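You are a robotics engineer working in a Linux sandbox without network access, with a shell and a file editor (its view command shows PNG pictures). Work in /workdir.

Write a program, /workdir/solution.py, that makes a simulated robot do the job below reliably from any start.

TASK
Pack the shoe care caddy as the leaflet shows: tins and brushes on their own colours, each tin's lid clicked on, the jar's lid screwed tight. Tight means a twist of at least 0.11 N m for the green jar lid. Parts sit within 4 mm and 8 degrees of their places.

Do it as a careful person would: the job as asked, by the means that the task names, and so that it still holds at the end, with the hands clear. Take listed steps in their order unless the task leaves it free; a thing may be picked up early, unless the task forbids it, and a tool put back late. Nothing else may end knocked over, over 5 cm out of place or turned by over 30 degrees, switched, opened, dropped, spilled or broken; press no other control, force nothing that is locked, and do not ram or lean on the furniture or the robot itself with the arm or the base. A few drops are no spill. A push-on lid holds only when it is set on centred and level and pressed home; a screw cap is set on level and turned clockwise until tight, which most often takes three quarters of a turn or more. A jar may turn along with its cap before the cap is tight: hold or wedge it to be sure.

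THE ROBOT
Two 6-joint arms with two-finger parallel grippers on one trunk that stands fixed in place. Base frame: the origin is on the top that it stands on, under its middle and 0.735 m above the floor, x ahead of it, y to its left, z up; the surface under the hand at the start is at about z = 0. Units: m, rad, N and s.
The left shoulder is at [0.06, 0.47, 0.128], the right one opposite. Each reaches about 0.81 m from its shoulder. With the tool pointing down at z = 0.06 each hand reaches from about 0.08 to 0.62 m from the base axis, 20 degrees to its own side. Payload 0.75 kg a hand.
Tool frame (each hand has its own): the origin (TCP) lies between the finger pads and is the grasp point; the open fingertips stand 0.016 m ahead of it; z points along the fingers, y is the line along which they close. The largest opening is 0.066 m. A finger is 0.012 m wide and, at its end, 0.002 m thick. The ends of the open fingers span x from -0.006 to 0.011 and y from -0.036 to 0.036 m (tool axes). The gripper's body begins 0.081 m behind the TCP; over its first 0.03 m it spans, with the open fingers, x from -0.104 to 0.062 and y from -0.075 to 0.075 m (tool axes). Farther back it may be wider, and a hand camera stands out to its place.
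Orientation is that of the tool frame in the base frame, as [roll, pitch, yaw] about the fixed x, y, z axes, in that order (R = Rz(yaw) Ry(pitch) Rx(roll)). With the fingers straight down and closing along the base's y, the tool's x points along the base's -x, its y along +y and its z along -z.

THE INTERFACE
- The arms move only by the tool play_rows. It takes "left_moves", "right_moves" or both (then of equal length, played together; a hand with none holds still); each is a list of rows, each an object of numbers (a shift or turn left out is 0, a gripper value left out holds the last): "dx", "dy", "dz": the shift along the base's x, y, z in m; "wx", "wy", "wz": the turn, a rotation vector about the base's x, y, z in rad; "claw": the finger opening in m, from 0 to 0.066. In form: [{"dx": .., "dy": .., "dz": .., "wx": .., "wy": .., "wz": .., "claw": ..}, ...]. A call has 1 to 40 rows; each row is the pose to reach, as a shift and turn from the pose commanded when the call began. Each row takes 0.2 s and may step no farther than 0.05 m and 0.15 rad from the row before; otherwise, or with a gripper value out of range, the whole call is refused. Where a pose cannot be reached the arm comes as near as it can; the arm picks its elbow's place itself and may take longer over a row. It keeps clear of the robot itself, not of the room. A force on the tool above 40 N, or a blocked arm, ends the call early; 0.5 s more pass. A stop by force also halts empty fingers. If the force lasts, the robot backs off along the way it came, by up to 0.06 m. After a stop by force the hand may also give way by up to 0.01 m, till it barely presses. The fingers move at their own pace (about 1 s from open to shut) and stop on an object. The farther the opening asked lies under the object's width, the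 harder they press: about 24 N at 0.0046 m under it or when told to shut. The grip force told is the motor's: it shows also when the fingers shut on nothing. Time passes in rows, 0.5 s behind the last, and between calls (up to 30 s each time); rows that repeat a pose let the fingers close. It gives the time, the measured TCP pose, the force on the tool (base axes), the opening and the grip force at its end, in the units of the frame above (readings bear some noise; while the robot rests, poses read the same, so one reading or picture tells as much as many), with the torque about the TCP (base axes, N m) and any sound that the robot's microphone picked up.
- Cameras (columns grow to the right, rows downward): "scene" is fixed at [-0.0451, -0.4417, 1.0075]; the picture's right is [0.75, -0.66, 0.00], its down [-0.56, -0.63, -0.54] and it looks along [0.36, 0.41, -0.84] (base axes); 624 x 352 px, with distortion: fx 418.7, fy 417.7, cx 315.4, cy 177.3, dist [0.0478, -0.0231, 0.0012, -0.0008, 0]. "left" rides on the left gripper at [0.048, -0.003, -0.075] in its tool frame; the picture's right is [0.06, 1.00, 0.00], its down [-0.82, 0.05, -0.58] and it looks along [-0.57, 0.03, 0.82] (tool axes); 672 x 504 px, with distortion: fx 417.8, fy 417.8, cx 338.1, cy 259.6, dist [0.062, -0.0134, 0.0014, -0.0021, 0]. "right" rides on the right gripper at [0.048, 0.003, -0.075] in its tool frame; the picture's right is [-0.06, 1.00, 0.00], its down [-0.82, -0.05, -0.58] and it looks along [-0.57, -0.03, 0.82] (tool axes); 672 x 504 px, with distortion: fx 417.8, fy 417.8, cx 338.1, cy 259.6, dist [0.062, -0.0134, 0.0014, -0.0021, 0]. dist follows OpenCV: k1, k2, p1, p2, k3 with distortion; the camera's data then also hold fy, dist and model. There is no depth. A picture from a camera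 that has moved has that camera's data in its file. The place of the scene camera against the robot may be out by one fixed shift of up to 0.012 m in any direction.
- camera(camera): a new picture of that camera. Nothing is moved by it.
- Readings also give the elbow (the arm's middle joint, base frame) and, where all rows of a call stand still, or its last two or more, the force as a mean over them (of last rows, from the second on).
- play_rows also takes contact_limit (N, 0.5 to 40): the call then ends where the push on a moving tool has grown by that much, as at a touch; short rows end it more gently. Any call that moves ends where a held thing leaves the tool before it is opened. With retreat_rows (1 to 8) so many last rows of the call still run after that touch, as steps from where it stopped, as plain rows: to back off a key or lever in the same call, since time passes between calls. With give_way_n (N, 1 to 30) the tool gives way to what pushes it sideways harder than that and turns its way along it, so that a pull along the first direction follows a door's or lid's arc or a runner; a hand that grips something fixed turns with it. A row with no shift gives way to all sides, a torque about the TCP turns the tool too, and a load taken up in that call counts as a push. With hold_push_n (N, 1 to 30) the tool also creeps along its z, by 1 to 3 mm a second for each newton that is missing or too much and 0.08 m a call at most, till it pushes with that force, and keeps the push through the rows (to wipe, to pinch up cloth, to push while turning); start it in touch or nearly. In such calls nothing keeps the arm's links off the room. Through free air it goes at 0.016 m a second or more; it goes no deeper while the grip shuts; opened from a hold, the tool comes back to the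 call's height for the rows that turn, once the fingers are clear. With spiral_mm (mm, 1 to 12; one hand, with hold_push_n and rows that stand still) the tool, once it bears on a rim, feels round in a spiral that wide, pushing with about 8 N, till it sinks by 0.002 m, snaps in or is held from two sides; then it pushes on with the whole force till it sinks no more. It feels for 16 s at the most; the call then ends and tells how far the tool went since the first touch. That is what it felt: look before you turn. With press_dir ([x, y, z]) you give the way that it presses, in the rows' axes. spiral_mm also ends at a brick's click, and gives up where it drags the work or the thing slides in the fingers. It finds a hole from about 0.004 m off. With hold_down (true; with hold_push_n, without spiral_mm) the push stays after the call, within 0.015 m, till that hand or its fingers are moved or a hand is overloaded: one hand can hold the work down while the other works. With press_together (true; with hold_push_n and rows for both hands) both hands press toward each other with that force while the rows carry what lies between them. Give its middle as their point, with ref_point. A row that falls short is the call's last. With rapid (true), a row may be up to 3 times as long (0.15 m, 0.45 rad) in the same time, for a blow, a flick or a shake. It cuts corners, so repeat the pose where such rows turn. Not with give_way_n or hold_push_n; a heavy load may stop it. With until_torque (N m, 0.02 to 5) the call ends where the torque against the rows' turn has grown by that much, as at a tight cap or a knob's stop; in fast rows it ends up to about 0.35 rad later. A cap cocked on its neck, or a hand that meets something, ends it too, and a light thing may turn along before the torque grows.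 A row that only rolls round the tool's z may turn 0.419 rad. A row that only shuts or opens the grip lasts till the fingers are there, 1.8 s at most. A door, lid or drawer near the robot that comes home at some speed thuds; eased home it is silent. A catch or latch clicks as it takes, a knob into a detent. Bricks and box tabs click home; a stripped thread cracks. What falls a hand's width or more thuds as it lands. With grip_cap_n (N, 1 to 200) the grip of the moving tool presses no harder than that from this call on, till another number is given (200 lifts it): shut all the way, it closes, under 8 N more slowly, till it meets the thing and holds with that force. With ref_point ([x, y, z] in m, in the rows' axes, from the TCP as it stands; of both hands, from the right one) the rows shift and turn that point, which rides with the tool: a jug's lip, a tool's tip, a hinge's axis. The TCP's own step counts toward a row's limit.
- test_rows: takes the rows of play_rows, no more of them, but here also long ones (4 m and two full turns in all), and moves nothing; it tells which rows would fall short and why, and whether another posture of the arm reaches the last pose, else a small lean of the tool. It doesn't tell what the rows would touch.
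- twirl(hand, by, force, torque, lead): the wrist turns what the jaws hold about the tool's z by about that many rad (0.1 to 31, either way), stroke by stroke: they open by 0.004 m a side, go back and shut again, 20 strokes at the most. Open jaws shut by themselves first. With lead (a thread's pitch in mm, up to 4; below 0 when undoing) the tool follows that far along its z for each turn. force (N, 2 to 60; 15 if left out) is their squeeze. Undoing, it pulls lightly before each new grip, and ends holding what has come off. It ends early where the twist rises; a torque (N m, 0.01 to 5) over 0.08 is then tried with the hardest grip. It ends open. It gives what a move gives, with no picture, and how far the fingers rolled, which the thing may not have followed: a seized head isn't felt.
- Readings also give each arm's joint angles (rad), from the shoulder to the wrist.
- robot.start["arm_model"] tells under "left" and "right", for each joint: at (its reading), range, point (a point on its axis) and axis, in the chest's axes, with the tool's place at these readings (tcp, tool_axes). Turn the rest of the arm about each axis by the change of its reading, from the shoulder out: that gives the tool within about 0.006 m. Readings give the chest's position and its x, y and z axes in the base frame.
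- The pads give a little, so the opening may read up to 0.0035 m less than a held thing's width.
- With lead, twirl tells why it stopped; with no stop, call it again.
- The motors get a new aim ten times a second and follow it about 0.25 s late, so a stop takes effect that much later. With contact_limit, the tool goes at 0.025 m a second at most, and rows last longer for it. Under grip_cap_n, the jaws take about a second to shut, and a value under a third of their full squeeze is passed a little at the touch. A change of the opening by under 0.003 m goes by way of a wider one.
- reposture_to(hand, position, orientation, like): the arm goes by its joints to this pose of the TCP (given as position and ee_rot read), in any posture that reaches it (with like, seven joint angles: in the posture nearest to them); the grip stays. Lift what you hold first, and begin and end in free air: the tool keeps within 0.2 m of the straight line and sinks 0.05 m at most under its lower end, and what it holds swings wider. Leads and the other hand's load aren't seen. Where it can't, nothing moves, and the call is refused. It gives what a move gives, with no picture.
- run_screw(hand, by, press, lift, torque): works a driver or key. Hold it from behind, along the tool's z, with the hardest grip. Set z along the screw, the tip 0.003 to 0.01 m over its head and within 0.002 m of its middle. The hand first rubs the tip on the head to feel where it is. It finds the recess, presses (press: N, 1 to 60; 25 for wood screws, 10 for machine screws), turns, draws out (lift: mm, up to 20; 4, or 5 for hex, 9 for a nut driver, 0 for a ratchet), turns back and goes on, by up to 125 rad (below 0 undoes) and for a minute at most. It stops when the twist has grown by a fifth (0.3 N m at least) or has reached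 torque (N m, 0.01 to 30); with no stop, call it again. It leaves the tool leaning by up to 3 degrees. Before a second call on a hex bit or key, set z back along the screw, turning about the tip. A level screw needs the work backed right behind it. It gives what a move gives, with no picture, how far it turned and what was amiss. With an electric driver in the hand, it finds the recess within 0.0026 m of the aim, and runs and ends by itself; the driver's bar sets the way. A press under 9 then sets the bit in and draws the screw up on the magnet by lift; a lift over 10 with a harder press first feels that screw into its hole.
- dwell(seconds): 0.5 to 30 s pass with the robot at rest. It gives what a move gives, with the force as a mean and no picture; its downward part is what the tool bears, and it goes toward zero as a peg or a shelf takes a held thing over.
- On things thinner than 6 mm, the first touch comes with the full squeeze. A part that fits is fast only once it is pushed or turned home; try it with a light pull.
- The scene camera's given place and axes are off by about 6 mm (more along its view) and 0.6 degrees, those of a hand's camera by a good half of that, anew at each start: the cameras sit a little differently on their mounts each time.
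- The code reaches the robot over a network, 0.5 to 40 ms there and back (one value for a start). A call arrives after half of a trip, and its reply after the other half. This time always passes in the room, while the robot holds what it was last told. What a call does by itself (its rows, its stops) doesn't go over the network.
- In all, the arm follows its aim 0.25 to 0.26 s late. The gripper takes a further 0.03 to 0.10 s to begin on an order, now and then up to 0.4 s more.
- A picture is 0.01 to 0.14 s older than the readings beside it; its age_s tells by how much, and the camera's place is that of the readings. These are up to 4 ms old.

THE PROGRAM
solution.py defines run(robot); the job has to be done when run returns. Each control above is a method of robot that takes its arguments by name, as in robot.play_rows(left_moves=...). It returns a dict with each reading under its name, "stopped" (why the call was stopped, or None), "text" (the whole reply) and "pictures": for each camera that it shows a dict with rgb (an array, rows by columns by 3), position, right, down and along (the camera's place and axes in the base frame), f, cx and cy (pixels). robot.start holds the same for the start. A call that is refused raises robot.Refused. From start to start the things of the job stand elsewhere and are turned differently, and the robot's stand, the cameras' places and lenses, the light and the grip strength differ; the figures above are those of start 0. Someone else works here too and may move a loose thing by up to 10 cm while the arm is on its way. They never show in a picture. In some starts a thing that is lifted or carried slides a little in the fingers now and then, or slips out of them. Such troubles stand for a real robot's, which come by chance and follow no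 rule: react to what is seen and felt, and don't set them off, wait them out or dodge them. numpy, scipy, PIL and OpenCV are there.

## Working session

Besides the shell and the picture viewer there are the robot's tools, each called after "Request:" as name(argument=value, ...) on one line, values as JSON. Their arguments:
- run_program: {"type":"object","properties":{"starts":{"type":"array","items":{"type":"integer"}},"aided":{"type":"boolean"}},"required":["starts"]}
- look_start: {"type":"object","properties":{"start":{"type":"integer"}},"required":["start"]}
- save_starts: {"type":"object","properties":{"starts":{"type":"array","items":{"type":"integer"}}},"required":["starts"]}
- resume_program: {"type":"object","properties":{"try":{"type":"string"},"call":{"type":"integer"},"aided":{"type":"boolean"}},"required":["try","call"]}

Start 0 reads:
t: 0.0
left_position: [0.3155, 0.312, 0.3096]
left_ee_rot: [3.137, -0.007, -3.142]
left_ft_force: [0.3, 1.1, -0.5]
left_moment: [0.01, 0.02, -0.03]
left_opening: 0.066
left_grip_force: 0.1
left_joint angles: [0.553, -0.157, 0.0, 1.473, 0.0, 1.834, 0.553]
left_elbow: [0.0699, 0.4639, 0.4341]
right_position: [0.3957, -0.4705, 0.2046]
right_ee_rot: [-3.14, -0.01, -3.14]
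right_ft_force: [0.0, -0.1, -0.6]
right_moment: [0.03, -0.03, 0.01]
right_opening: 0.066
right_grip_force: 0.0
right_joint angles: [0.0, -0.068, 0.0, 1.728, -0.002, 1.492, -0.003]
right_elbow: [0.0991, -0.4701, 0.431]
chest position: [0.0, -0.0, 0.1279]
chest axes: [[1.0, 0.0, 0.0], [0.0, 1.0, 0.0], [0.0, 0.0, 1.0]]
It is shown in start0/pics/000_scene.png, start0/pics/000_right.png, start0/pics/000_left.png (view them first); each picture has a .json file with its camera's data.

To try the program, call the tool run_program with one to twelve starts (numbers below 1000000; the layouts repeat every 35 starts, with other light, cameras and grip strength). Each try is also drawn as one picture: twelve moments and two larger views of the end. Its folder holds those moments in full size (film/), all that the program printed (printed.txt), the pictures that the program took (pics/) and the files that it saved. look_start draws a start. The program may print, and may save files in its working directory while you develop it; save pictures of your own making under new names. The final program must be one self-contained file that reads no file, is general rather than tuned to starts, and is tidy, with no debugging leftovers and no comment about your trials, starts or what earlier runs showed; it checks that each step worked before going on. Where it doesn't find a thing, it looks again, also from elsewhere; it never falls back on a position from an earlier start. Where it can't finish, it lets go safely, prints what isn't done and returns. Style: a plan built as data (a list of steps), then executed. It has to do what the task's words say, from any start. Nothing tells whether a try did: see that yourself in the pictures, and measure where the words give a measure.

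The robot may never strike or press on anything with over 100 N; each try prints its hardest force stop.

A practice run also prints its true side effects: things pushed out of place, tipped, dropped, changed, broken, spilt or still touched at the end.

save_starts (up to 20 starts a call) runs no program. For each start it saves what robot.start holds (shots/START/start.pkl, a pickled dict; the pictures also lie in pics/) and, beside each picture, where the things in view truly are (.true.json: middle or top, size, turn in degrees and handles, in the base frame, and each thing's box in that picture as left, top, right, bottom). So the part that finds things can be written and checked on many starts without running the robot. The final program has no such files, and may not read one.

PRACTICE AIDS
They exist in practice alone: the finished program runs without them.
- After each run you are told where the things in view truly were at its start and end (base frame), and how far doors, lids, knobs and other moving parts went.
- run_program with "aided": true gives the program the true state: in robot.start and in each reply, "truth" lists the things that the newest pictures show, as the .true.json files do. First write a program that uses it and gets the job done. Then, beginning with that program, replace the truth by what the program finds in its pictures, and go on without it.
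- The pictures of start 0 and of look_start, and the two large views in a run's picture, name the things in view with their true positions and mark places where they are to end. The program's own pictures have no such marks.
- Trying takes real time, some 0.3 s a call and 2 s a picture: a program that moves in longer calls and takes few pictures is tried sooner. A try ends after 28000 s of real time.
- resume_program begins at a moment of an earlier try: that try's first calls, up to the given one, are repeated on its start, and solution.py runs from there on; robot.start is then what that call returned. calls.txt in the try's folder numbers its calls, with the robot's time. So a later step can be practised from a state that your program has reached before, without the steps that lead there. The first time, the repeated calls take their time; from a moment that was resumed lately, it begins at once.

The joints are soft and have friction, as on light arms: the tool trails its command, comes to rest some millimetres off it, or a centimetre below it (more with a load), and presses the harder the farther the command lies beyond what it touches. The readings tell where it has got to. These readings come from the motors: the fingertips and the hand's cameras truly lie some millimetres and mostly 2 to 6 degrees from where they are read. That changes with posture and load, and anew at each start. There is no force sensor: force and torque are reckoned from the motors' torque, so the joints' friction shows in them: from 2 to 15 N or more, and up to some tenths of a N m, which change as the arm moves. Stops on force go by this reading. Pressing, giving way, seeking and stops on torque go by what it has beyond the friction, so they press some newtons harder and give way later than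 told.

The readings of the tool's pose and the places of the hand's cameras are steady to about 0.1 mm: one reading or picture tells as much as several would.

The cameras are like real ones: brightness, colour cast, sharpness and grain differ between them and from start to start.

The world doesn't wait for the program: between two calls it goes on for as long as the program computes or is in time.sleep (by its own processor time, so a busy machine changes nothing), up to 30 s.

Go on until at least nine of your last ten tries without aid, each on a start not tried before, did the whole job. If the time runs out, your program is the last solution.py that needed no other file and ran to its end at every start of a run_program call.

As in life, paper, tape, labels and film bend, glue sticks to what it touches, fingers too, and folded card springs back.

```bash
cd /workdir; ls -laR . | head -50; cat start0/pics/*.json; nproc; free -g; python3 -V; pip list 2>/dev/null
```

```text
.:
total 16
drwxr-xr-x  4 agent agent 4096 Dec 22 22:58 .
drwxr-xr-x 22 root  root  4096 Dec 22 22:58 ..
drwxr-xr-x  2 agent agent 4096 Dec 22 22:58 pics
drwxr-xr-x  3 agent agent 4096 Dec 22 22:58 start0

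./pics:
total 8
drwxr-xr-x 2 agent agent 4096 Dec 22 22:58 .
drwxr-xr-x 4 agent agent 4096 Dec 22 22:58 ..

./start0:
total 12
drwxr-xr-x 3 agent agent 4096 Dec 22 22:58 .
drwxr-xr-x 4 agent agent 4096 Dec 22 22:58 ..
drwxr-xr-x 2 agent agent 4096 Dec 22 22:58 pics

./start0/pics:
total 1152
drwxr-xr-x 2 agent agent   4096 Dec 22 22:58 .
drwxr-xr-x 3 agent agent   4096 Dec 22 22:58 ..
-rw-r--r-- 1 agent agent    273 Jan  1  1970 000_left.json
-rw-r--r-- 1 agent agent 473734 Jan  1  1970 000_left.png
-rw-r--r-- 1 agent agent    278 Jan  1  1970 000_right.json
-rw-r--r-- 1 agent agent 349021 Jan  1  1970 000_right.png
-rw-r--r-- 1 agent agent    278 Jan  1  1970 000_scene.json
-rw-r--r-- 1 agent agent 330619 Jan  1  1970 000_scene.png
{"position": [0.2679, 0.3093, 0.3852], "right": [-0.06, 0.9982, 0.0059], "down": [0.8208, 0.0459, 0.5694], "along": [0.5681, 0.0391, -0.822], "f": 417.8, "cx": 338.1, "cy": 259.6, "fy": 417.8, "dist": [0.062, -0.0134, 0.0014, -0.0021, 0], "model": "radial", "age_s": 0.028}{"position": [0.3483, -0.4679, 0.2796], "right": [0.0573, 0.9984, -0.0028], "down": [0.823, -0.0457, 0.5663], "along": [0.5653, -0.0347, -0.8242], "f": 417.8, "cx": 338.1, "cy": 259.6, "fy": 417.8, "dist": [0.062, -0.0134, 0.0014, -0.0021, 0], "model": "radial", "age_s": 0.034}{"position": [-0.0451, -0.4417, 1.0075], "right": [0.7496, -0.6619, 0.0], "down": [-0.5561, -0.6297, -0.5424], "along": [0.359, 0.4066, -0.8401], "f": 418.7, "cx": 315.4, "cy": 177.3, "fy": 417.7, "dist": [0.0478, -0.0231, 0.0012, -0.0008, 0], "model": "radial", "age_s": 0.061}2
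               total        used        free      shared  buff/cache   available
Mem:               3           0           3           0           0           3
Swap:              0           0           0
Python 3.13.15
```

View /workdir/start0/pics/000_scene.png

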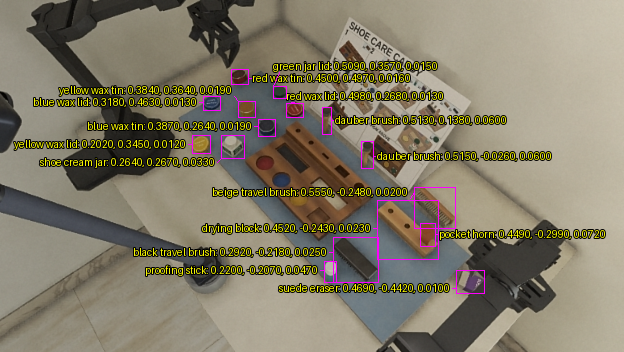

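View /workdir/start0/pics/000_right.png

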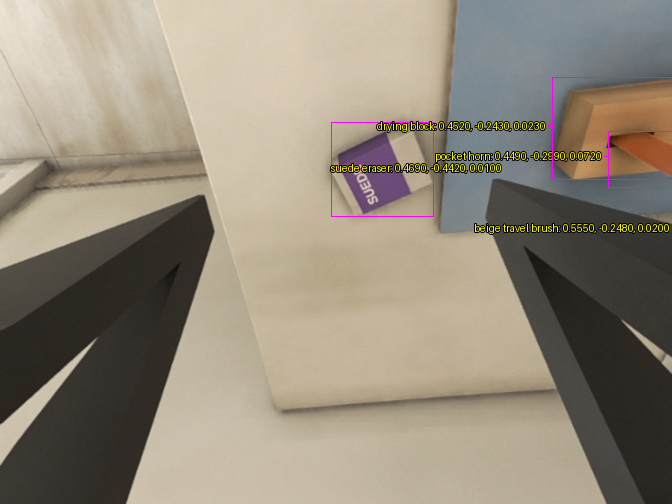

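View /workdir/start0/pics/000_left.png

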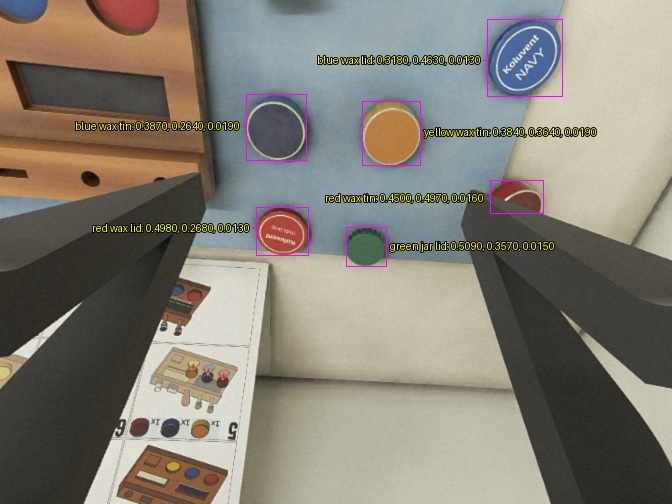

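Request:
save_starts(starts=[0,1,2,3,4,5,6,7,8,9,10,11,12,13,14,15,16,17,18,19])

```text
shots/0: start.pkl, pics/000_scene.true.json, pics/000_right.true.json, pics/000_left.true.json
shots/1: start.pkl, pics/000_scene.true.json, pics/000_right.true.json, pics/000_left.true.json
shots/2: start.pkl, pics/000_scene.true.json, pics/000_right.true.json, pics/000_left.true.json
shots/3: start.pkl, pics/000_scene.true.json, pics/000_right.true.json, pics/000_left.true.json
shots/4: start.pkl, pics/000_scene.true.json, pics/000_right.true.json, pics/000_left.true.json
shots/5: start.pkl, pics/000_scene.true.json, pics/000_right.true.json, pics/000_left.true.json
shots/6: start.pkl, pics/000_scene.true.json, pics/000_right.true.json, pics/000_left.true.json
shots/7: start.pkl, pics/000_scene.true.json, pics/000_right.true.json, pics/000_left.true.json
shots/8: start.pkl, pics/000_scene.true.json, pics/000_right.true.json, pics/000_left.true.json
shots/9: start.pkl, pics/000_scene.true.json, pics/000_right.true.json, pics/000_left.true.json
shots/10: start.pkl, pics/000_scene.true.json, pics/000_right.true.json, pics/000_left.true.json
shots/11: start.pkl, pics/000_scene.true.json, pics/000_right.true.json, pics/000_left.true.json
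shots/12: start.pkl, pics/000_scene.true.json, pics/000_right.true.json, pics/000_left.true.json
shots/13: start.pkl, pics/000_scene.true.json, pics/000_right.true.json, pics/000_left.true.json
shots/14: start.pkl, pics/000_scene.true.json, pics/000_right.true.json, pics/000_left.true.json
shots/15: start.pkl, pics/000_scene.true.json, pics/000_right.true.json, pics/000_left.true.json
shots/16: start.pkl, pics/000_scene.true.json, pics/000_right.true.json, pics/000_left.true.json
shots/17: start.pkl, pics/000_scene.true.json, pics/000_right.true.json, pics/000_left.true.json
shots/18: start.pkl, pics/000_scene.true.json, pics/000_right.true.json, pics/000_left.true.json
shots/19: start.pkl, pics/000_scene.true.json, pics/000_right.true.json, pics/000_left.true.json
```

Request:
look_start(start=1)

```text
t: 0.0
left_position: [0.3189, 0.4813, 0.2564]
left_ee_rot: [3.139, -0.009, -3.14]
left_ft_force: [0.1, 0.3, 0.5]
left_moment: [-0.01, -0.01, 0.01]
left_opening: 0.066
left_grip_force: 0.1
left_joint angles: [-0.042, -0.321, 0.0, 1.808, -0.003, 1.663, -0.042]
left_elbow: [0.0219, 0.468, 0.4317]
right_position: [0.3956, -0.47, 0.2048]
right_ee_rot: [3.14, -0.009, 3.138]
right_ft_force: [0.6, -0.4, -0.7]
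right_moment: [0.0, -0.01, 0.03]
right_opening: 0.066
right_grip_force: 0.1
right_joint angles: [-0.002, -0.068, 0.0, 1.73, 0.002, 1.491, 0.002]
right_elbow: [0.0991, -0.47, 0.431]
chest position: [-0.0002, 0.0, 0.1279]
chest axes: [[1.0, 0.0, 0.0], [0.0, 1.0, 0.0], [0.0, 0.0, 1.0]]
pictures: runs/002_start1/pics/000_scene.png, runs/002_start1/pics/000_right.png, runs/002_start1/pics/000_left.png
```

```bash
cd /workdir; ls -la shots/0 shots/0/pics; cat shots/0/pics/000_scene.true.json; echo; python3 -c "
import pickle
s=pickle.load(open('shots/0/start.pkl','rb'))
for k,v in s.items():
    if k=='pictures':
        for c,p in v.items(): print(c,{a:(b if a!='rgb' else b.shape) for a,b in p.items()})
    else: print(k,v)
"; python3 -c "
import cv2,scipy,numpy,PIL;print(cv2.__version__,scipy.__version__,numpy.__version__,PIL.__version__)"; python3 -c "import matplotlib"; python3 -c "import sklearn"; python3 -c "import torch"; python3 -c "import mujoco"; which gcc
```

```text
shots/0:
total 2648
drwxr-xr-x  3 agent agent    4096 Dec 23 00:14 .
drwxr-xr-x 22 agent agent    4096 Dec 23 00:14 ..
drwxr-xr-x  2 agent agent    4096 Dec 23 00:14 pics
-rw-r--r--  1 agent agent 2696009 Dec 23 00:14 start.pkl

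shots/0/pics:
total 1176
drwxr-xr-x 2 agent agent   4096 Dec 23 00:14 .
drwxr-xr-x 3 agent agent   4096 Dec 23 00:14 ..
-rw-r--r-- 1 agent agent    273 Jan  1  1970 000_left.json
-rw-r--r-- 1 agent agent 491017 Jan  1  1970 000_left.png
-rw-r--r-- 1 agent agent   2523 Jan  1  1970 000_left.true.json
-rw-r--r-- 1 agent agent    278 Jan  1  1970 000_right.json
-rw-r--r-- 1 agent agent 361919 Jan  1  1970 000_right.png
-rw-r--r-- 1 agent agent   2467 Jan  1  1970 000_right.true.json
-rw-r--r-- 1 agent agent    278 Jan  1  1970 000_scene.json
-rw-r--r-- 1 agent agent 315116 Jan  1  1970 000_scene.png
-rw-r--r-- 1 agent agent   2811 Jan  1  1970 000_scene.true.json
{"time_s": 0.0, "things": [{"name": "red wax tin", "centre": [0.45, 0.497, 0.016], "size": [0.05, 0.05, 0.022], "yaw": -112.0, "tilt": 12, "foot_top_z": [-0.002, 0.033], "box": [231, 69, 248, 84]}, {"name": "blue wax tin", "centre": [0.387, 0.264, 0.019], "size": [0.05, 0.05, 0.022], "yaw": -90.0, "tilt": 0, "foot_top_z": [0.008, 0.03], "box": [258, 119, 275, 136]}, {"name": "yellow wax tin", "centre": [0.384, 0.364, 0.019], "size": [0.05, 0.05, 0.022], "yaw": -170.0, "tilt": 0, "foot_top_z": [0.008, 0.03], "box": [238, 101, 255, 117]}, {"name": "shoe cream jar", "centre": [0.264, 0.267, 0.033], "size": [0.044, 0.044, 0.049], "yaw": -79.0, "tilt": 0, "foot_top_z": [0.008, 0.057], "box": [221, 135, 244, 158]}, {"name": "black travel brush", "centre": [0.292, -0.218, 0.025], "size": [0.12, 0.04, 0.034], "yaw": -88.0, "tilt": 0, "foot_top_z": [0.008, 0.042], "box": [333, 237, 378, 282]}, {"name": "beige travel brush", "centre": [0.555, -0.248, 0.02], "size": [0.12, 0.04, 0.034], "yaw": -94.0, "tilt": 81, "foot_top_z": [-0.003, 0.042], "box": [414, 187, 455, 228]}, {"name": "dauber brush", "centre": [0.513, 0.138, 0.06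], "size": [0.026, 0.026, 0.104], "yaw": 64.0, "tilt": 0, "foot_top_z": [0.008, 0.112], "box": [322, 107, 331, 134]}, {"name": "dauber brush", "centre": [0.515, -0.026, 0.06], "size": [0.026, 0.026, 0.104], "yaw": 129.0, "tilt": 0, "foot_top_z": [0.008, 0.112], "box": [361, 141, 373, 168]}, {"name": "pocket horn", "centre": [0.449, -0.299, 0.072], "size": [0.038, 0.008, 0.12], "yaw": -90.0, "tilt": 2, "foot_top_z": [0.012, 0.132], "box": [420, 223, 435, 246]}, {"name": "suede eraser", "centre": [0.469, -0.442, 0.01], "size": [0.04, 0.02, 0.058], "yaw": 21.0, "tilt": 90, "foot_top_z": [0.0, 0.02], "box": [456, 270, 484, 293]}, {"name": "proofing stick", "centre": [0.22, -0.207, 0.047], "size": [0.026, 0.026, 0.078], "yaw": 61.0, "tilt": 0, "foot_top_z": [0.008, 0.086], "box": [324, 261, 336, 282]}, {"name": "red wax lid", "centre": [0.498, 0.268, 0.013], "size": [0.054, 0.054, 0.01], "yaw": -104.0, "tilt": 0, "foot_top_z": [0.008, 0.018], "box": [286, 103, 303, 117]}, {"name": "blue wax lid", "centre": [0.318, 0.463, 0.013], "size": [0.054, 0.054, 0.01], "yaw": 148.0, "tilt": 0, "foot_top_z": [0.008, 0.018], "box": [203, 96, 220, 110]}, {"name": "yellow wax lid", "centre": [0.202, 0.345, 0.012], "size": [0.054, 0.054, 0.01], "yaw": -27.0, "tilt": 15, "foot_top_z": [-0.002, 0.026], "box": [192, 135, 210, 153]}, {"name": "green jar lid", "centre": [0.509, 0.357, 0.015], "size": [0.041, 0.041, 0.014], "yaw": -105.0, "tilt": 0, "foot_top_z": [0.008, 0.022], "box": [273, 86, 286, 98]}, {"name": "drying block", "centre": [0.452, -0.243, 0.023], "size": [0.165, 0.045, 0.03], "yaw": -90.0, "tilt": 0, "foot_top_z": [0.008, 0.038], "box": [377, 200, 438, 259]}]}
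stopped None
text t: 0.0
left_position: [0.3155, 0.312, 0.3096]
left_ee_rot: [3.137, -0.007, -3.142]
left_ft_force: [0.3, 1.1, -0.5]
left_moment: [0.01, 0.02, -0.03]
left_opening: 0.066
left_grip_force: 0.1
left_joint angles: [0.553, -0.157, 0.0, 1.473, 0.0, 1.834, 0.553]
left_elbow: [0.0699, 0.4639, 0.4341]
right_position: [0.3957, -0.4705, 0.2046]
right_ee_rot: [-3.14, -0.01, -3.14]
right_ft_force: [0.0, -0.1, -0.6]
right_moment: [0.03, -0.03, 0.01]
right_opening: 0.066
right_grip_force: 0.0
right_joint angles: [0.0, -0.068, 0.0, 1.728, -0.002, 1.492, -0.003]
right_elbow: [0.0991, -0.4701, 0.431]
chest position: [0.0, -0.0, 0.1279]
chest axes: [[1.0, 0.0, 0.0], [0.0, 1.0, 0.0], [0.0, 0.0, 1.0]]
t 0.0
left_position [0.3155, 0.312, 0.3096]
left_ee_rot [3.137, -0.007, -3.142]
left_ft_force [0.3, 1.1, -0.5]
left_moment [0.01, 0.02, -0.03]
left_opening 0.066
left_grip_force 0.1
left_joint angles [0.553, -0.157, 0.0, 1.473, 0.0, 1.834, 0.553]
left_elbow [0.0699, 0.4639, 0.4341]
right_position [0.3957, -0.4705, 0.2046]
right_ee_rot [-3.14, -0.01, -3.14]
right_ft_force [0.0, -0.1, -0.6]
right_moment [0.03, -0.03, 0.01]
right_opening 0.066
right_grip_force 0.0
right_joint angles [0.0, -0.068, 0.0, 1.728, -0.002, 1.492, -0.003]
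right_elbow [0.0991, -0.4701, 0.431]
chest position [0.0, -0.0, 0.1279]
chest axes [[1.0, 0.0, 0.0], [0.0, 1.0, 0.0], [0.0, 0.0, 1.0]]
scene {'position': array([-0.0451, -0.4417,  1.0075]), 'right': array([ 0.7496, -0.6619,  0.    ]), 'down': array([-0.5561, -0.6297, -0.5424]), 'along': array([ 0.359 ,  0.4066, -0.8401]), 'f': 418.7, 'cx': 315.4, 'cy': 177.3, 'fy': 417.7, 'dist': array([ 0.0478, -0.0231,  0.0012, -0.0008,  0.    ]), 'model': 'radial', 'age_s': 0.061, 'rgb': (352, 624, 3)}
right {'position': array([ 0.3483, -0.4679,  0.2796]), 'right': array([ 0.0573,  0.9984, -0.0028]), 'down': array([ 0.823 , -0.0457,  0.5663]), 'along': array([ 0.5653, -0.0347, -0.8242]), 'f': 417.8, 'cx': 338.1, 'cy': 259.6, 'fy': 417.8, 'dist': array([ 0.062 , -0.0134,  0.0014, -0.0021,  0.    ]), 'model': 'radial', 'age_s': 0.034, 'rgb': (504, 672, 3)}
left {'position': array([0.2679, 0.3093, 0.3852]), 'right': array([-0.06  ,  0.9982,  0.0059]), 'down': array([0.8208, 0.0459, 0.5694]), 'along': array([ 0.5681,  0.0391, -0.822 ]), 'f': 417.8, 'cx': 338.1, 'cy': 259.6, 'fy': 417.8, 'dist': array([ 0.062 , -0.0134,  0.0014, -0.0021,  0.    ]), 'model': 'radial', 'age_s': 0.028, 'rgb': (504, 672, 3)}
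arm_model {'left': {'at': [0.55379, -0.1576, 0.0, 1.47306, 0.0, 1.83521, 0.55344], 'range': [[-3.05433, 3.05433], [-1.81514, 1.22173], [0.0, 0.0], [0.03491, 3.10669], [-3.05433, 3.05433], [-1.8326, 2.19911], [-3.05433, 3.05433]], 'point': [[0.06, 0.47, -0.048], [0.06, 0.47, 0.0], [0.06, 0.47, 0.0], [0.07, 0.4638, 0.3057], [0.2346, 0.362, 0.3562], [0.3169, 0.3112, 0.3814], [0.3161, 0.3117, 0.2767]], 'axis': [[0.0, 0.0, -1.0], [0.5259, 0.8505, 0.0], [0.0, 0.0, 0.0], [0.5259, 0.8505, 0.0], [-0.823, 0.5089, -0.2525], [0.5259, 0.8505, 0.0], [0.0077, -0.0048, 1.0]], 'slides': [False, False, False, False, False, False, False], 'tcp': [0.3154, 0.3121, 0.1817], 'tool_axes': [[-1.0, -0.0004, 0.0069], [-0.0004, 1.0, 0.0048], [-0.0069, 0.0048, -1.0]]}, 'right': {'at': [0.00017, -0.06789, 0.0, 1.72857, -0.00227, 1.49208, -0.00297], 'range': [[-3.05433, 3.05433], [-1.81514, 1.22173], [0.0, 0.0], [0.03491, 3.10669], [-3.05433, 3.05433], [-1.8326, 2.19911], [-3.05433, 3.05433]], 'point': [[0.06, -0.47, -0.048], [0.06, -0.47, 0.0], [0.06, -0.47, 0.0], [0.0991, -0.47, 0.3034], [0.2983, -0.47, 0.2854], [0.3978, -0.4699, 0.2764], [0.3967, -0.4702, 0.1717]], 'axis': [[0.0, 0.0, 1.0], [-0.0002, 1.0, 0.0], [0.0, 0.0, 0.0], [-0.0002, 1.0, 0.0], [0.996, 0.0002, -0.0898], [-0.0004, 1.0, -0.0023], [-0.0113, -0.0023, -0.9999]], 'slides': [False, False, False, False, False, False, False], 'tcp': [0.3957, -0.4704, 0.0767], 'tool_axes': [[-0.9999, -0.0025, 0.0105], [-0.0025, 1.0, -0.0022], [-0.0105, -0.0023, -0.9999]]}}
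4.12.0 1.16.1 2.3.5 12.3.0Traceback (most recent call last):
  File "<string>", line 1, in <module>
    import matplotlib
ModuleNotFoundError: No module named 'matplotlib'
Traceback (most recent call last):
  File "<string>", line 1, in <module>
    import sklearn
ModuleNotFoundError: No module named 'sklearn'
Traceback (most recent call last):
  File "<string>", line 1, in <module>
    import torch
ModuleNotFoundError: No module named 'torch'
which: no gcc in (/usr/local/sbin:/usr/local/bin:/usr/sbin:/usr/bin:/sbin:/bin)
```

View /workdir/runs/002_start1/pics/000_scene.png

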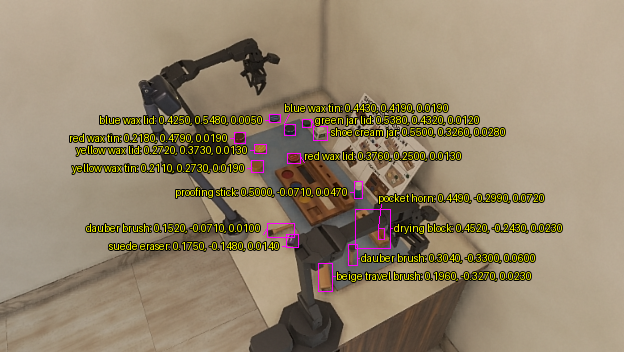

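Request:
save_starts(starts=[20,21,22,23,24,25,26,27,28,29,30,31,32,33,34,35,36,37,38,39])

```text
shots/20: start.pkl, pics/000_scene.true.json, pics/000_right.true.json, pics/000_left.true.json
shots/21: start.pkl, pics/000_scene.true.json, pics/000_right.true.json, pics/000_left.true.json
shots/22: start.pkl, pics/000_scene.true.json, pics/000_right.true.json, pics/000_left.true.json
shots/23: start.pkl, pics/000_scene.true.json, pics/000_right.true.json, pics/000_left.true.json
shots/24: start.pkl, pics/000_scene.true.json, pics/000_right.true.json, pics/000_left.true.json
shots/25: start.pkl, pics/000_scene.true.json, pics/000_right.true.json, pics/000_left.true.json
shots/26: start.pkl, pics/000_scene.true.json, pics/000_right.true.json, pics/000_left.true.json
shots/27: start.pkl, pics/000_scene.true.json, pics/000_right.true.json, pics/000_left.true.json
shots/28: start.pkl, pics/000_scene.true.json, pics/000_right.true.json, pics/000_left.true.json
shots/29: start.pkl, pics/000_scene.true.json, pics/000_right.true.json, pics/000_left.true.json
shots/30: start.pkl, pics/000_scene.true.json, pics/000_right.true.json, pics/000_left.true.json
shots/31: start.pkl, pics/000_scene.true.json, pics/000_right.true.json, pics/000_left.true.json
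shots/32: start.pkl, pics/000_scene.true.json, pics/000_right.true.json, pics/000_left.true.json
shots/33: start.pkl, pics/000_scene.true.json, pics/000_right.true.json, pics/000_left.true.json
shots/34: start.pkl, pics/000_scene.true.json, pics/000_right.true.json, pics/000_left.true.json
shots/35: start.pkl, pics/000_scene.true.json, pics/000_right.true.json, pics/000_left.true.json
shots/36: start.pkl, pics/000_scene.true.json, pics/000_right.true.json, pics/000_left.true.json
shots/37: start.pkl, pics/000_scene.true.json, pics/000_right.true.json, pics/000_left.true.json
shots/38: start.pkl, pics/000_scene.true.json, pics/000_right.true.json, pics/000_left.true.json
shots/39: start.pkl, pics/000_scene.true.json, pics/000_right.true.json, pics/000_left.true.json
```

```bash
cd /workdir; mkdir -p v; cat > tools.py <<'EOF'
import cv2, numpy as np, json, pickle, glob
def sheet(paths, out, cols=3, scale=1.0, labels=None):
    ims=[]
    for i,p in enumerate(paths):
        im=cv2.imread(p) if isinstance(p,str) else p.copy()
        if scale!=1: im=cv2.resize(im,None,fx=scale,fy=scale,interpolation=cv2.INTER_CUBIC if scale>1 else cv2.INTER_AREA)
        lab=labels[i] if labels else (p if isinstance(p,str) else str(i))
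        cv2.putText(im,str(lab)[-40:],(3,14),0,0.45,(0,0,255),1,cv2.LINE_AA)
        ims.append(im)
    h=max(i.shape[0] for i in ims); w=max(i.shape[1] for i in ims)
    rows=(len(ims)+cols-1)//cols
    S=np.zeros((rows*h,cols*w,3),np.uint8)
    for k,im in enumerate(ims):
        S[k//cols*h:k//cols*h+im.shape[0],k%cols*w:k%cols*w+im.shape[1]]=im
    cv2.imwrite(out,S)
EOF
python3 -c "
from tools import *
sheet([f'shots/{i}/pics/000_scene.png' for i in range(12)],'v/s0.png',3)
"
```

```text
(no output)
```

View /workdir/v/s0.png

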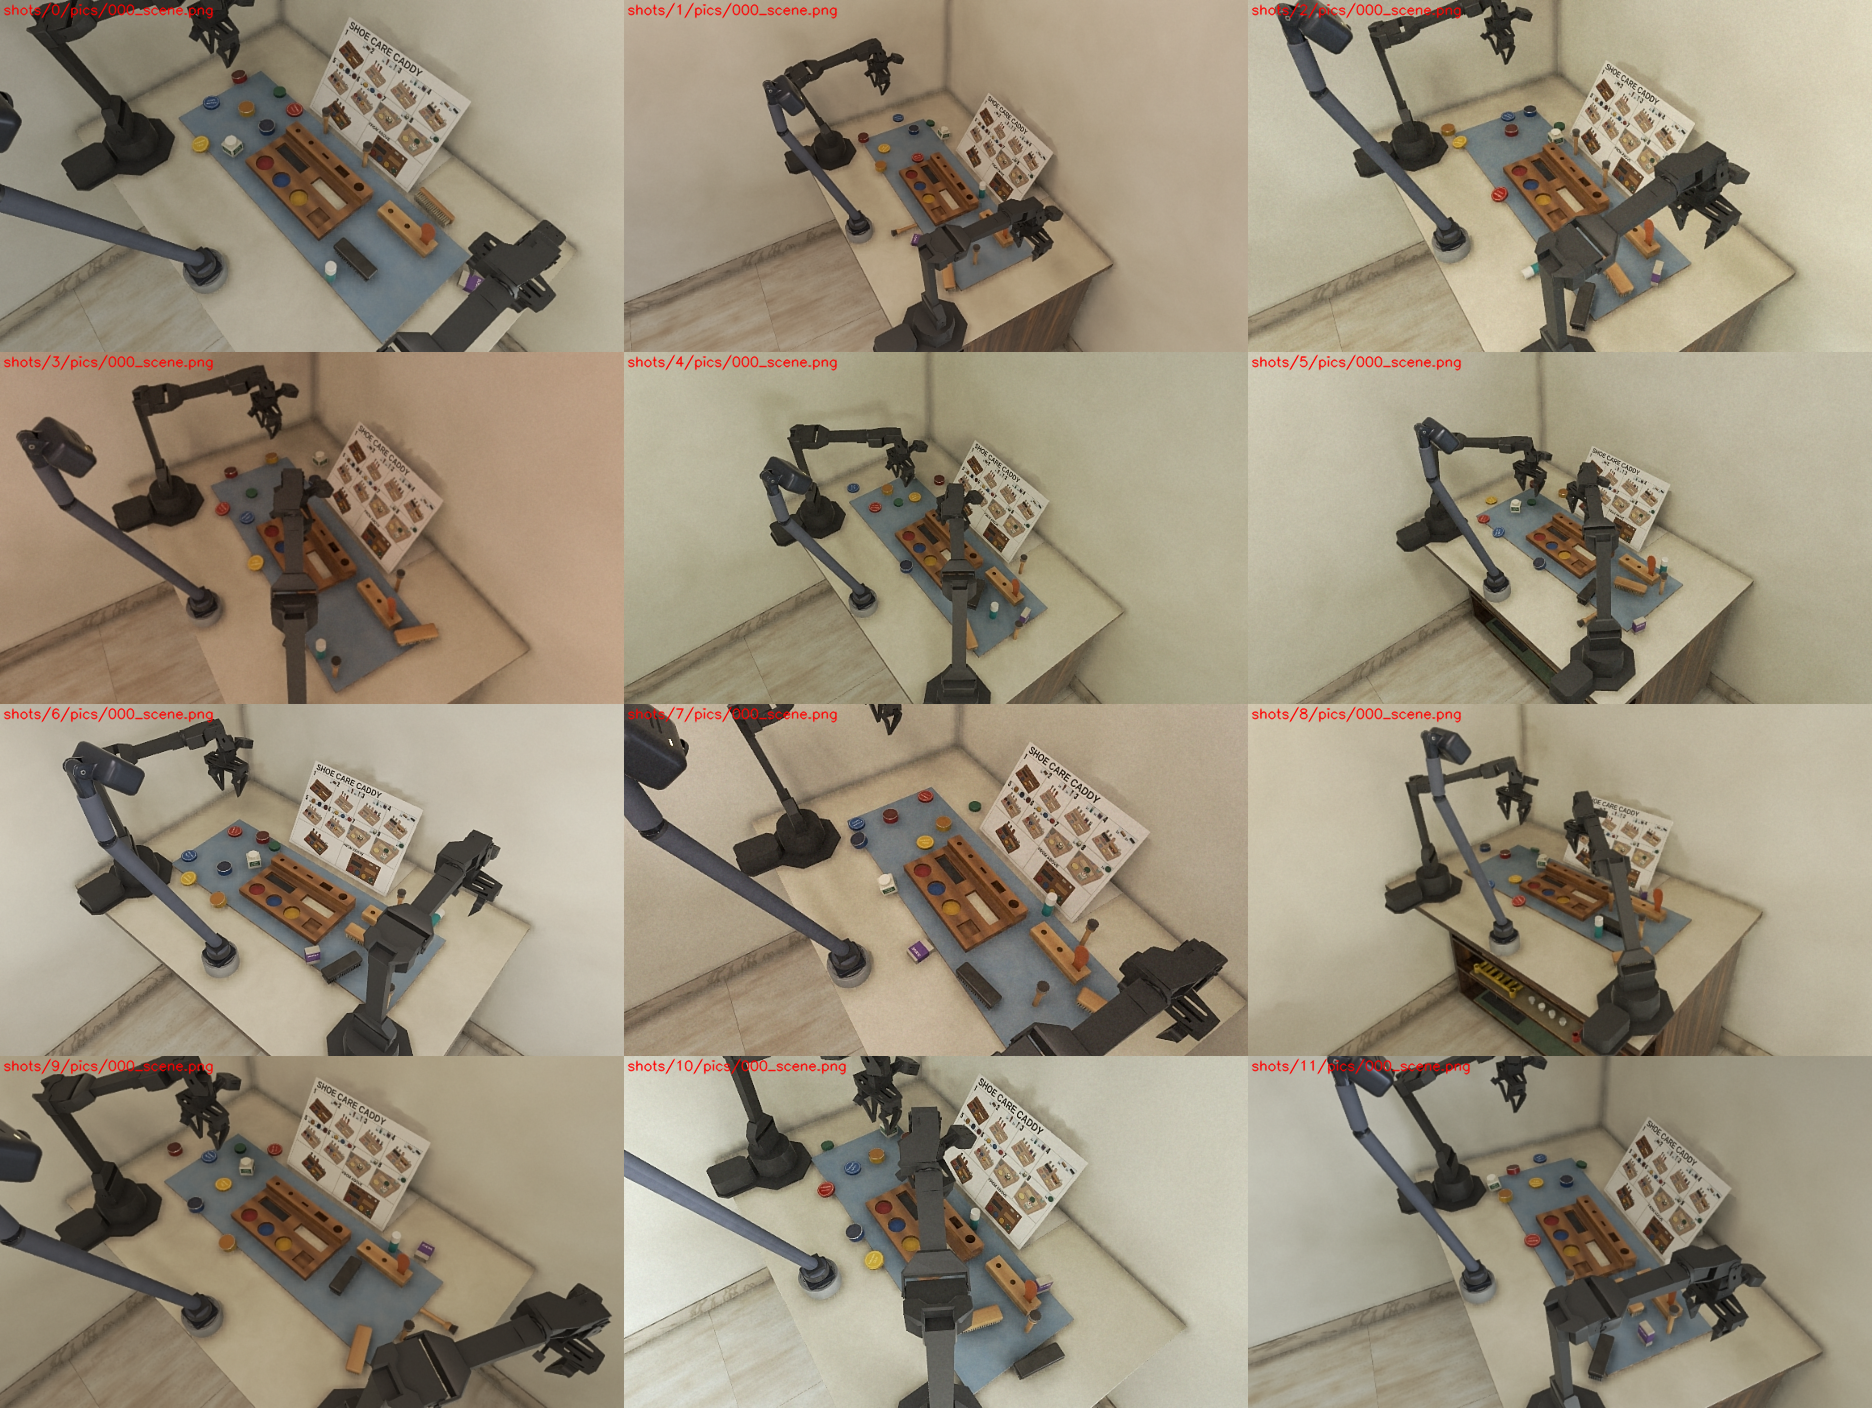

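```bash
cd /workdir; cat > dump.py <<'EOF'
import json,glob,collections
T={}
for s in range(40):
    d={}
    for c in ['scene','left','right']:
        for t in json.load(open(f'shots/{s}/pics/000_{c}.true.json'))['things']:
            k=(t['name'],tuple(t.get('centre',[])))
            d[k]=t
    T[s]=list(d.values())
json.dump(T,open('truth_all.json','w'))
names=sorted({t['name'] for s in T for t in T[s]})
print(names)
for n in names:
    print('==',n, [t['size'] for t in T[0] if t['name']==n][:1])
    out=[]
    for s in range(35):
        for t in T[s]:
            if t['name']==n:
                c=t['centre']
                out.append(f"{s}:({c[0]*1000:.0f},{c[1]*1000:.0f},{c[2]*1000:.0f})y{t['yaw']:.0f}"+(f" T{t['tilt']}" if t['tilt'] else ''))
    print(' '.join(out))
print({k for s in T for t in T[s] for k in t})
print([ (s,len(T[s])) for s in T if len(T[s])!=16])
EOF
python3 dump.py
```

```text
['beige travel brush', 'black travel brush', 'blue wax lid', 'blue wax tin', 'blue work board', 'dauber brush', 'drying block', 'green jar lid', 'pocket horn', 'proofing stick', 'red wax lid', 'red wax tin', 'shoe care caddy', 'shoe cream jar', 'suede eraser', 'yellow wax lid', 'yellow wax tin']
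== beige travel brush [[0.12, 0.04, 0.034]]
0:(555,-248,20)y-94 T81 1:(196,-327,23)y67 T10 2:(318,-329,25)y-96 3:(483,-378,25)y163 4:(220,-314,25)y-108 5:(358,-330,25)y-69 6:(314,-268,25)y-88 7:(436,-404,24)y113 T7 8:(205,-360,25)y-41 T9 9:(211,-353,25)y-154 10:(269,-319,25)y163 11:(364,-218,25)y-88 12:(385,-221,25)y-88 13:(512,-252,25)y-90 14:(364,-218,25)y-88 15:(158,-261,25)y-60 16:(191,-239,23)y121 T8 17:(283,-262,25)y-175 18:(318,-476,17)y3 19:(364,-218,25)y-88 20:(338,-241,25)y0 21:(364,-306,25)y126 22:(270,-236,25)y138 23:(551,-243,23)y-41 T6 24:(364,-218,25)y-88 25:(556,-228,22)y28 T5 26:(358,-331,25)y83 27:(364,-218,25)y-88 28:(334,-413,23)y-16 T10 29:(298,-260,25)y-158 30:(375,-483,17)y166 31:(275,-473,23)y-51 T6 32:(314,-268,25)y-88 33:(364,-218,25)y-88 34:(194,-101,23)y65 T9
== black travel brush [[0.12, 0.04, 0.034]]
0:(292,-218,25)y-88 2:(199,-358,24)y42 T8 3:(200,-197,24)y-141 T8 4:(346,-210,25)y35 5:(233,-245,25)y12 6:(195,-278,25)y-16 7:(232,-210,25)y-81 8:(292,-218,25)y-88 9:(345,-193,25)y-171 10:(328,-475,17)y-9 11:(211,-355,25)y-133 12:(290,-416,23)y-75 T6 13:(190,-251,23)y58 T8 14:(198,-170,23)y104 T13 15:(326,-488,21)y-44 T5 16:(356,-197,25)y-80 17:(500,-354,17)y88 18:(187,-275,25)y-178 19:(277,-239,25)y89 20:(257,-454,17)y-33 21:(262,-286,25)y80 22:(147,-175,23)y99 T14 23:(330,-260,25)y-3 24:(262,-242,25)y-122 25:(242,-229,25)y48 26:(204,-192,25)y130 T9 27:(291,-305,25)y-89 28:(350,-236,25)y141 29:(189,-269,25)y-86 30:(342,-222,25)y-132 31:(299,-324,25)y105 32:(209,-283,25)y178 33:(198,-336,24)y-70 T11 34:(231,-332,25)y12
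== blue wax lid [[0.054, 0.054, 0.01]]
0:(318,463,13)y148 1:(425,548,5)y140 2:(416,464,13)y112 3:(257,268,13)y22 4:(264,546,5)y60 5:(206,265,13)y38 T17 6:(220,410,13)y-102 7:(227,447,13)y-172 8:(201,316,11)y-115 T15 9:(378,458,13)y-90 10:(250,312,13)y30 11:(414,531,5)y13 12:(197,328,11)y-130 T13 13:(204,231,12)y71 T16 14:(345,326,13)y-110 15:(208,503,5)y-74 16:(388,365,13)y-12 17:(214,340,13)y-39 18:(304,285,13)y-73 19:(287,541,5)y160 20:(216,453,13)y-168 21:(279,489,11)y-115 T14 22:(276,457,9)y-169 T9 23:(268,485,12)y150 T16 24:(267,425,13)y154 25:(405,458,13)y-177 26:(237,453,13)y-140 27:(196,292,10)y-114 T12 28:(322,252,13)y-61 29:(243,494,10)y-168 T12 30:(346,372,13)y81 31:(217,370,13)y-118 32:(249,380,13)y-85 33:(198,174,11)y-133 T13 34:(543,410,10)y146 T11
== blue wax tin [[0.05, 0.05, 0.022]]
0:(387,264,19)y-90 1:(443,419,19)y9 2:(498,442,19)y156 3:(552,307,11)y56 4:(212,44,19)y-138 5:(202,-4,18)y-56 T18 6:(253,266,19)y125 7:(200,372,17)y-7 T16 8:(403,570,11)y150 9:(214,316,19)y-117 10:(141,83,16)y-154 T12 11:(439,339,19)y160 12:(457,261,19)y-19 13:(385,363,19)y29 14:(191,151,16)y38 T12 15:(351,199,19)y137 16:(211,85,19)y91 17:(591,366,11)y-62 18:(532,297,11)y171 19:(418,252,19)y13 20:(334,253,19)y-5 21:(475,368,19)y-171 22:(374,195,19)y15 23:(195,119,16)y-55 T14 24:(366,299,19)y3 25:(218,396,19)y65 26:(193,131,16)y33 T13 27:(497,150,19)y-94 28:(437,405,19)y5 29:(237,360,19)y-178 30:(192,65,16)y179 T13 31:(259,206,19)y17 32:(167,363,19)y172 33:(488,278,19)y-5 34:(403,295,19)y99
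== blue work board []
4:(367,42,4)y-90 19:(367,42,4)y-90 26:(367,42,4)y-90
== dauber brush [[0.026, 0.026, 0.104]]
0:(513,138,60)y64 0:(515,-26,60)y129 1:(152,-71,10)y96 T86 1:(304,-330,60)y152 2:(511,149,60)y-81 2:(501,-32,60)y-107 3:(534,-224,52)y20 3:(228,-359,60)y66 4:(554,-224,52)y52 4:(353,-415,52)y-58 5:(156,-324,14)y82 T91 5:(424,-421,60)y-6 6:(468,-284,60)y35 6:(180,-435,60)y-52 7:(322,-311,60)y146 7:(525,-253,60)y83 8:(379,-152,60)y-45 8:(310,-323,60)y-131 9:(315,-413,52)y84 9:(421,-450,10)y-174 T86 10:(358,-404,60)y-1 10:(231,-228,60)y139 11:(226,-137,60)y151 11:(413,-355,60)y-79 12:(309,-199,60)y121 12:(473,-385,60)y-173 13:(380,-434,52)y-21 13:(566,-198,52)y122 14:(386,-387,60)y-35 14:(560,-239,52)y156 15:(240,-281,60)y-25 15:(453,-293,60)y38 16:(543,-224,52)y-169 16:(299,-421,52)y11 17:(457,-217,60)y9 17:(147,-159,52)y124 18:(435,-499,10)y-5 T86 18:(496,-270,52)y119 19:(314,-325,60)y179 19:(346,-414,52)y154 20:(200,15,52)y-29 20:(512,-298,60)y-10 21:(256,-450,10)y7 T86 21:(502,-127,60)y143 22:(172,-42,60)y115 22:(438,-60,60)y-137 23:(240,-281,60)y110 23:(326,-413,52)y-81 24:(281,-336,60)y-79 24:(355,-316,60)y-136 25:(226,-95,60)y-156 25:(544,-302,52)y-101 26:(539,-268,52)y-25 26:(459,-396,60)y-16 27:(579,-345,10)y91 T86 27:(510,-8,60)y49 28:(487,-307,60)y130 28:(453,-143,60)y91 29:(105,11,10)y64 T86 29:(261,-437,52)y-53 30:(345,-310,60)y-150 30:(197,-179,52)y110 31:(184,-324,60)y-124 31:(183,-233,60)y157 32:(148,-190,52)y2 32:(457,-275,60)y-98 33:(509,-259,60)y144 33:(213,-152,60)y75 34:(285,-231,60)y-50 34:(516,-179,60)y-86
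== drying block [[0.165, 0.045, 0.03]]
0:(452,-243,23)y-90 1:(452,-243,23)y-90 2:(452,-243,23)y-90 6:(402,-293,23)y-90 7:(452,-243,23)y-90 11:(452,-243,23)y-90 16:(452,-243,23)y-90 20:(452,-243,23)y-90 29:(402,-243,23)y-90
== green jar lid [[0.041, 0.041, 0.014]]
0:(509,357,15)y-105 1:(538,432,12)y-39 T16 2:(550,317,7)y171 3:(320,364,15)y-6 4:(374,348,15)y10 5:(446,332,15)y-109 6:(445,218,15)y-2 7:(597,319,7)y18 8:(532,381,13)y105 T21 9:(477,411,15)y-96 10:(227,451,11)y135 T12 11:(539,417,12)y-120 T15 12:(516,426,15)y127 13:(319,236,15)y-180 14:(505,184,15)y147 15:(443,243,15)y62 16:(308,417,15)y76 17:(401,352,15)y166 18:(382,301,15)y-149 19:(504,446,15)y-91 20:(301,415,15)y-149 21:(568,415,7)y70 22:(499,257,7)y-39 23:(446,501,11)y-47 T12 24:(597,328,7)y6 25:(476,423,15)y81 26:(459,422,15)y88 27:(230,370,15)y-66 28:(202,326,13)y-178 T20 29:(599,340,7)y160 30:(466,450,15)y91 31:(402,266,15)y-2 32:(454,382,15)y-153 33:(344,350,15)y77 34:(233,423,15)y-100
== pocket horn [[0.038, 0.008, 0.12]]
0:(449,-299,72)y-90 T2 1:(449,-299,72)y-90 T2 2:(449,-299,72)y-90 T2 3:(449,-299,72)y-90 T2 4:(449,-299,72)y-90 T2 5:(449,-349,72)y-90 T2 6:(399,-349,72)y-90 T2 7:(449,-299,72)y-90 T2 8:(449,-299,72)y-90 T2 9:(449,-299,72)y-90 T2 10:(399,-349,72)y-90 T2 11:(449,-299,72)y-90 T2 12:(449,-299,72)y-90 T2 13:(449,-299,72)y-90 T2 14:(449,-299,72)y-90 T2 15:(399,-349,72)y-90 T2 16:(449,-299,72)y-90 T2 17:(399,-349,72)y-90 T2 18:(399,-349,72)y-90 T2 19:(449,-299,72)y-90 T2 20:(449,-299,72)y-90 T2 21:(449,-299,72)y-90 T2 22:(399,-349,72)y-90 T2 23:(449,-299,72)y-90 T2 24:(449,-299,72)y-90 T2 25:(449,-299,72)y-90 T2 27:(449,-299,72)y-90 T2 28:(449,-299,72)y-90 T2 29:(399,-299,72)y-90 T2 30:(449,-299,72)y-90 T2 31:(399,-349,72)y-90 T2 32:(399,-349,72)y-90 T2 33:(449,-299,72)y-90 T2 34:(449,-299,72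)y-90 T2
== proofing stick [[0.026, 0.026, 0.078]]
0:(220,-207,47)y61 1:(500,-71,47)y-100 2:(159,-191,13)y-90 T90 3:(225,-289,47)y152 4:(344,-308,47)y61 5:(514,-361,47)y120 6:(523,-383,13)y91 T90 7:(514,-132,47)y72 8:(234,-207,47)y-176 9:(514,-229,47)y-166 10:(435,-85,47)y-165 11:(509,-198,47)y94 12:(418,-389,47)y70 13:(279,-397,47)y-36 14:(472,-358,47)y-23 15:(329,-267,47)y-149 16:(580,-283,13)y93 T90 17:(278,-502,39)y74 18:(234,-325,47)y102 20:(259,-327,47)y-119 21:(477,-428,39)y-159 22:(411,-432,47)y101 23:(495,-372,47)y-131 24:(154,-110,13)y-91 T90 25:(209,-343,47)y34 26:(579,-330,13)y-90 T90 27:(168,-340,13)y61 T90 28:(241,-201,47)y71 29:(117,-328,13)y74 T90 30:(402,-391,47)y162 31:(454,-76,47)y-100 32:(392,-492,13)y-175 T90 33:(274,-351,47)y-54 34:(441,-358,47)y-148
== red wax lid [[0.054, 0.054, 0.01]]
0:(498,268,13)y-104 1:(376,250,13)y0 2:(203,112,12)y108 T16 3:(201,348,11)y-82 T14 4:(279,383,13)y144 5:(214,382,13)y33 6:(411,385,13)y30 7:(480,443,13)y109 8:(202,144,12)y-107 T15 9:(563,328,5)y39 10:(142,279,10)y-31 T11 11:(214,113,13)y162 12:(432,428,13)y-97 13:(355,481,13)y-134 14:(226,370,13)y-172 15:(279,293,13)y24 16:(283,561,5)y-103 17:(372,453,9)y-76 T10 18:(421,419,13)y31 19:(199,323,11)y-152 T14 20:(552,353,9)y124 T9 21:(237,305,13)y-6 22:(152,343,12)y-25 T15 23:(355,520,5)y-151 24:(211,92,13)y175 25:(192,264,10)y-134 T11 26:(256,332,13)y44 27:(292,484,12)y146 T17 28:(327,431,13)y-35 29:(148,101,11)y90 T13 30:(214,318,13)y11 31:(419,437,12)y-140 T15 32:(392,278,13)y-85 33:(324,540,5)y134 34:(271,265,13)y-47
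== red wax tin [[0.05, 0.05, 0.022]]
0:(450,497,16)y-112 T12 1:(218,479,19)y78 2:(383,374,19)y98 3:(298,499,15)y68 T12 4:(600,362,11)y-142 5:(558,442,11)y24 6:(449,280,19)y94 7:(332,415,19)y28 8:(411,444,19)y158 9:(319,575,11)y99 10:(465,321,19)y-73 11:(288,490,17)y31 T16 12:(366,569,11)y-5 13:(447,451,19)y-167 14:(531,407,18)y128 T19 15:(440,493,11)y33 16:(487,439,19)y153 17:(354,212,19)y155 18:(150,236,17)y-162 T17 19:(517,325,19)y127 20:(316,528,11)y49 21:(614,335,11)y65 22:(248,290,19)y27 23:(463,418,19)y12 24:(377,466,19)y37 25:(399,346,19)y104 26:(342,468,19)y-139 27:(319,355,19)y83 28:(414,329,19)y174 29:(384,472,19)y103 30:(520,356,19)y9 31:(418,336,19)y141 32:(300,288,19)y111 33:(220,423,19)y-97 34:(259,544,11)y102
== shoe care caddy []
3:(358,42,31)y-90 4:(358,42,31)y-90 5:(358,-8,31)y-90 8:(358,42,31)y-90 9:(358,42,31)y-90 10:(308,-8,31)y-90 12:(358,42,31)y-90 13:(358,42,31)y-90 14:(358,42,31)y-90 15:(308,-8,31)y-90 17:(308,-8,31)y-90 18:(308,-8,31)y-90 19:(358,42,31)y-90 21:(358,42,31)y-90 22:(308,-8,31)y-90 23:(358,42,31)y-90 24:(358,42,31)y-90 25:(358,42,31)y-90 26:(358,42,31)y-90 27:(358,42,31)y-90 28:(358,42,31)y-90 30:(358,42,31)y-90 31:(308,-8,31)y-90 32:(308,-8,31)y-90 33:(358,42,31)y-90 34:(358,42,31)y-90
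== shoe cream jar [[0.044, 0.044, 0.049]]
0:(264,267,33)y-79 1:(550,326,28)y180 T12 2:(489,242,33)y173 3:(622,390,25)y8 5:(362,341,33)y43 6:(339,213,33)y144 7:(191,169,30)y165 T12 8:(457,260,33)y-153 9:(428,316,33)y131 10:(432,394,33)y-86 11:(192,433,30)y173 T14 12:(501,-21,33)y-124 13:(614,334,25)y16 14:(565,302,25)y-107 15:(557,263,25)y-40 16:(306,347,33)y-151 17:(317,379,33)y-71 18:(341,391,33)y-146 19:(226,425,33)y-63 20:(410,298,33)y93 21:(507,118,33)y-171 22:(446,19,33)y20 23:(440,292,33)y111 24:(475,420,33)y51 25:(500,256,33)y-120 26:(539,417,30)y-87 T16 27:(214,87,33)y-41 28:(507,335,33)y83 29:(338,276,33)y65 30:(400,506,29)y70 T10 31:(453,27,33)y-22 32:(508,308,28)y-112 T11 33:(502,71,33)y-179 34:(303,350,33)y135
== suede eraser [[0.04, 0.02, 0.058]]
0:(469,-442,10)y21 T90 1:(175,-148,14)y-133 T95 2:(408,-387,37)y-144 3:(221,-112,37)y-32 4:(421,-384,37)y18 5:(238,-470,29)y163 6:(166,-196,37)y-36 7:(168,-52,10)y97 T90 8:(511,-203,37)y-134 9:(571,-302,10)y-81 T90 10:(460,-340,37)y-13 11:(343,-349,37)y-88 12:(158,-310,10)y66 T90 13:(233,-354,37)y-82 14:(292,-435,10)y136 T90 15:(324,-330,37)y-167 16:(159,-85,20)y-176 T90 17:(159,-273,37)y-53 18:(177,-381,37)y-104 19:(453,-440,10)y-2 T90 20:(413,-363,37)y0 21:(337,-427,29)y-116 22:(199,-418,37)y-175 23:(377,-481,29)y96 24:(506,-459,29)y-119 25:(409,-366,37)y-101 26:(221,-314,37)y145 27:(441,-380,37)y18 28:(221,-146,37)y-154 29:(207,-365,37)y46 30:(443,-352,37)y-3 31:(509,-312,14)y-143 T98 32:(521,-354,10)y-112 T90 33:(231,-211,37)y-2 34:(508,-375,37)y-144
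== yellow wax lid [[0.054, 0.054, 0.01]]
0:(202,345,12)y-27 T15 1:(272,373,13)y-149 2:(202,419,12)y124 T15 3:(201,79,11)y152 T15 4:(449,334,13)y172 5:(327,481,5)y-99 6:(149,327,11)y89 T14 7:(369,260,13)y-23 8:(299,264,13)y-60 9:(331,324,13)y-93 10:(144,-23,10)y33 T12 11:(337,383,13)y152 12:(328,427,13)y90 13:(256,436,13)y-50 14:(339,533,5)y16 15:(474,385,13)y80 16:(568,321,5)y-94 17:(236,443,10)y10 T12 18:(160,-4,13)y1 19:(495,538,5)y-97 20:(206,247,13)y152 T17 21:(198,115,11)y-143 T13 22:(424,429,13)y-122 23:(351,299,13)y-25 24:(198,206,11)y-147 T13 25:(192,168,10)y66 T11 26:(341,244,13)y-89 27:(399,410,13)y-10 28:(201,411,11)y-124 T14 29:(160,196,13)y-63 30:(191,188,10)y-21 T11 31:(313,298,13)y-173 32:(148,-56,11)y55 T13 33:(194,336,10)y118 T12 34:(447,497,10)y127 T11
== yellow wax tin [[0.05, 0.05, 0.022]]
0:(384,364,19)y-170 1:(211,273,19)y-16 2:(195,508,11)y39 3:(467,495,16)y-60 T13 4:(375,438,19)y89 5:(605,288,11)y-65 6:(146,177,16)y-45 T14 7:(457,294,19)y150 8:(237,441,19)y135 9:(192,134,16)y13 T13 10:(338,311,19)y40 11:(209,354,19)y-92 12:(204,159,18)y-174 T20 13:(190,314,15)y-172 T12 14:(433,401,19)y-89 15:(163,313,19)y-103 16:(213,223,19)y-57 17:(452,113,19)y-103 18:(151,310,17)y-83 T17 19:(387,347,19)y-90 20:(440,472,19)y72 21:(362,495,16)y20 T13 22:(498,330,15)y101 T11 23:(545,348,15)y-152 T12 24:(194,351,16)y-1 T13 25:(285,566,11)y62 26:(416,341,19)y-109 27:(550,404,15)y-128 T10 28:(211,205,19)y-172 29:(255,258,19)y-132 30:(211,422,19)y177 31:(153,268,18)y51 T20 32:(340,199,19)y-144 33:(615,319,11)y35 34:(426,409,19)y-142
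{'yaw', 'size', 'centre', 'box', 'foot_top_z', 'name', 'tilt'}
[(1, 15)]
```

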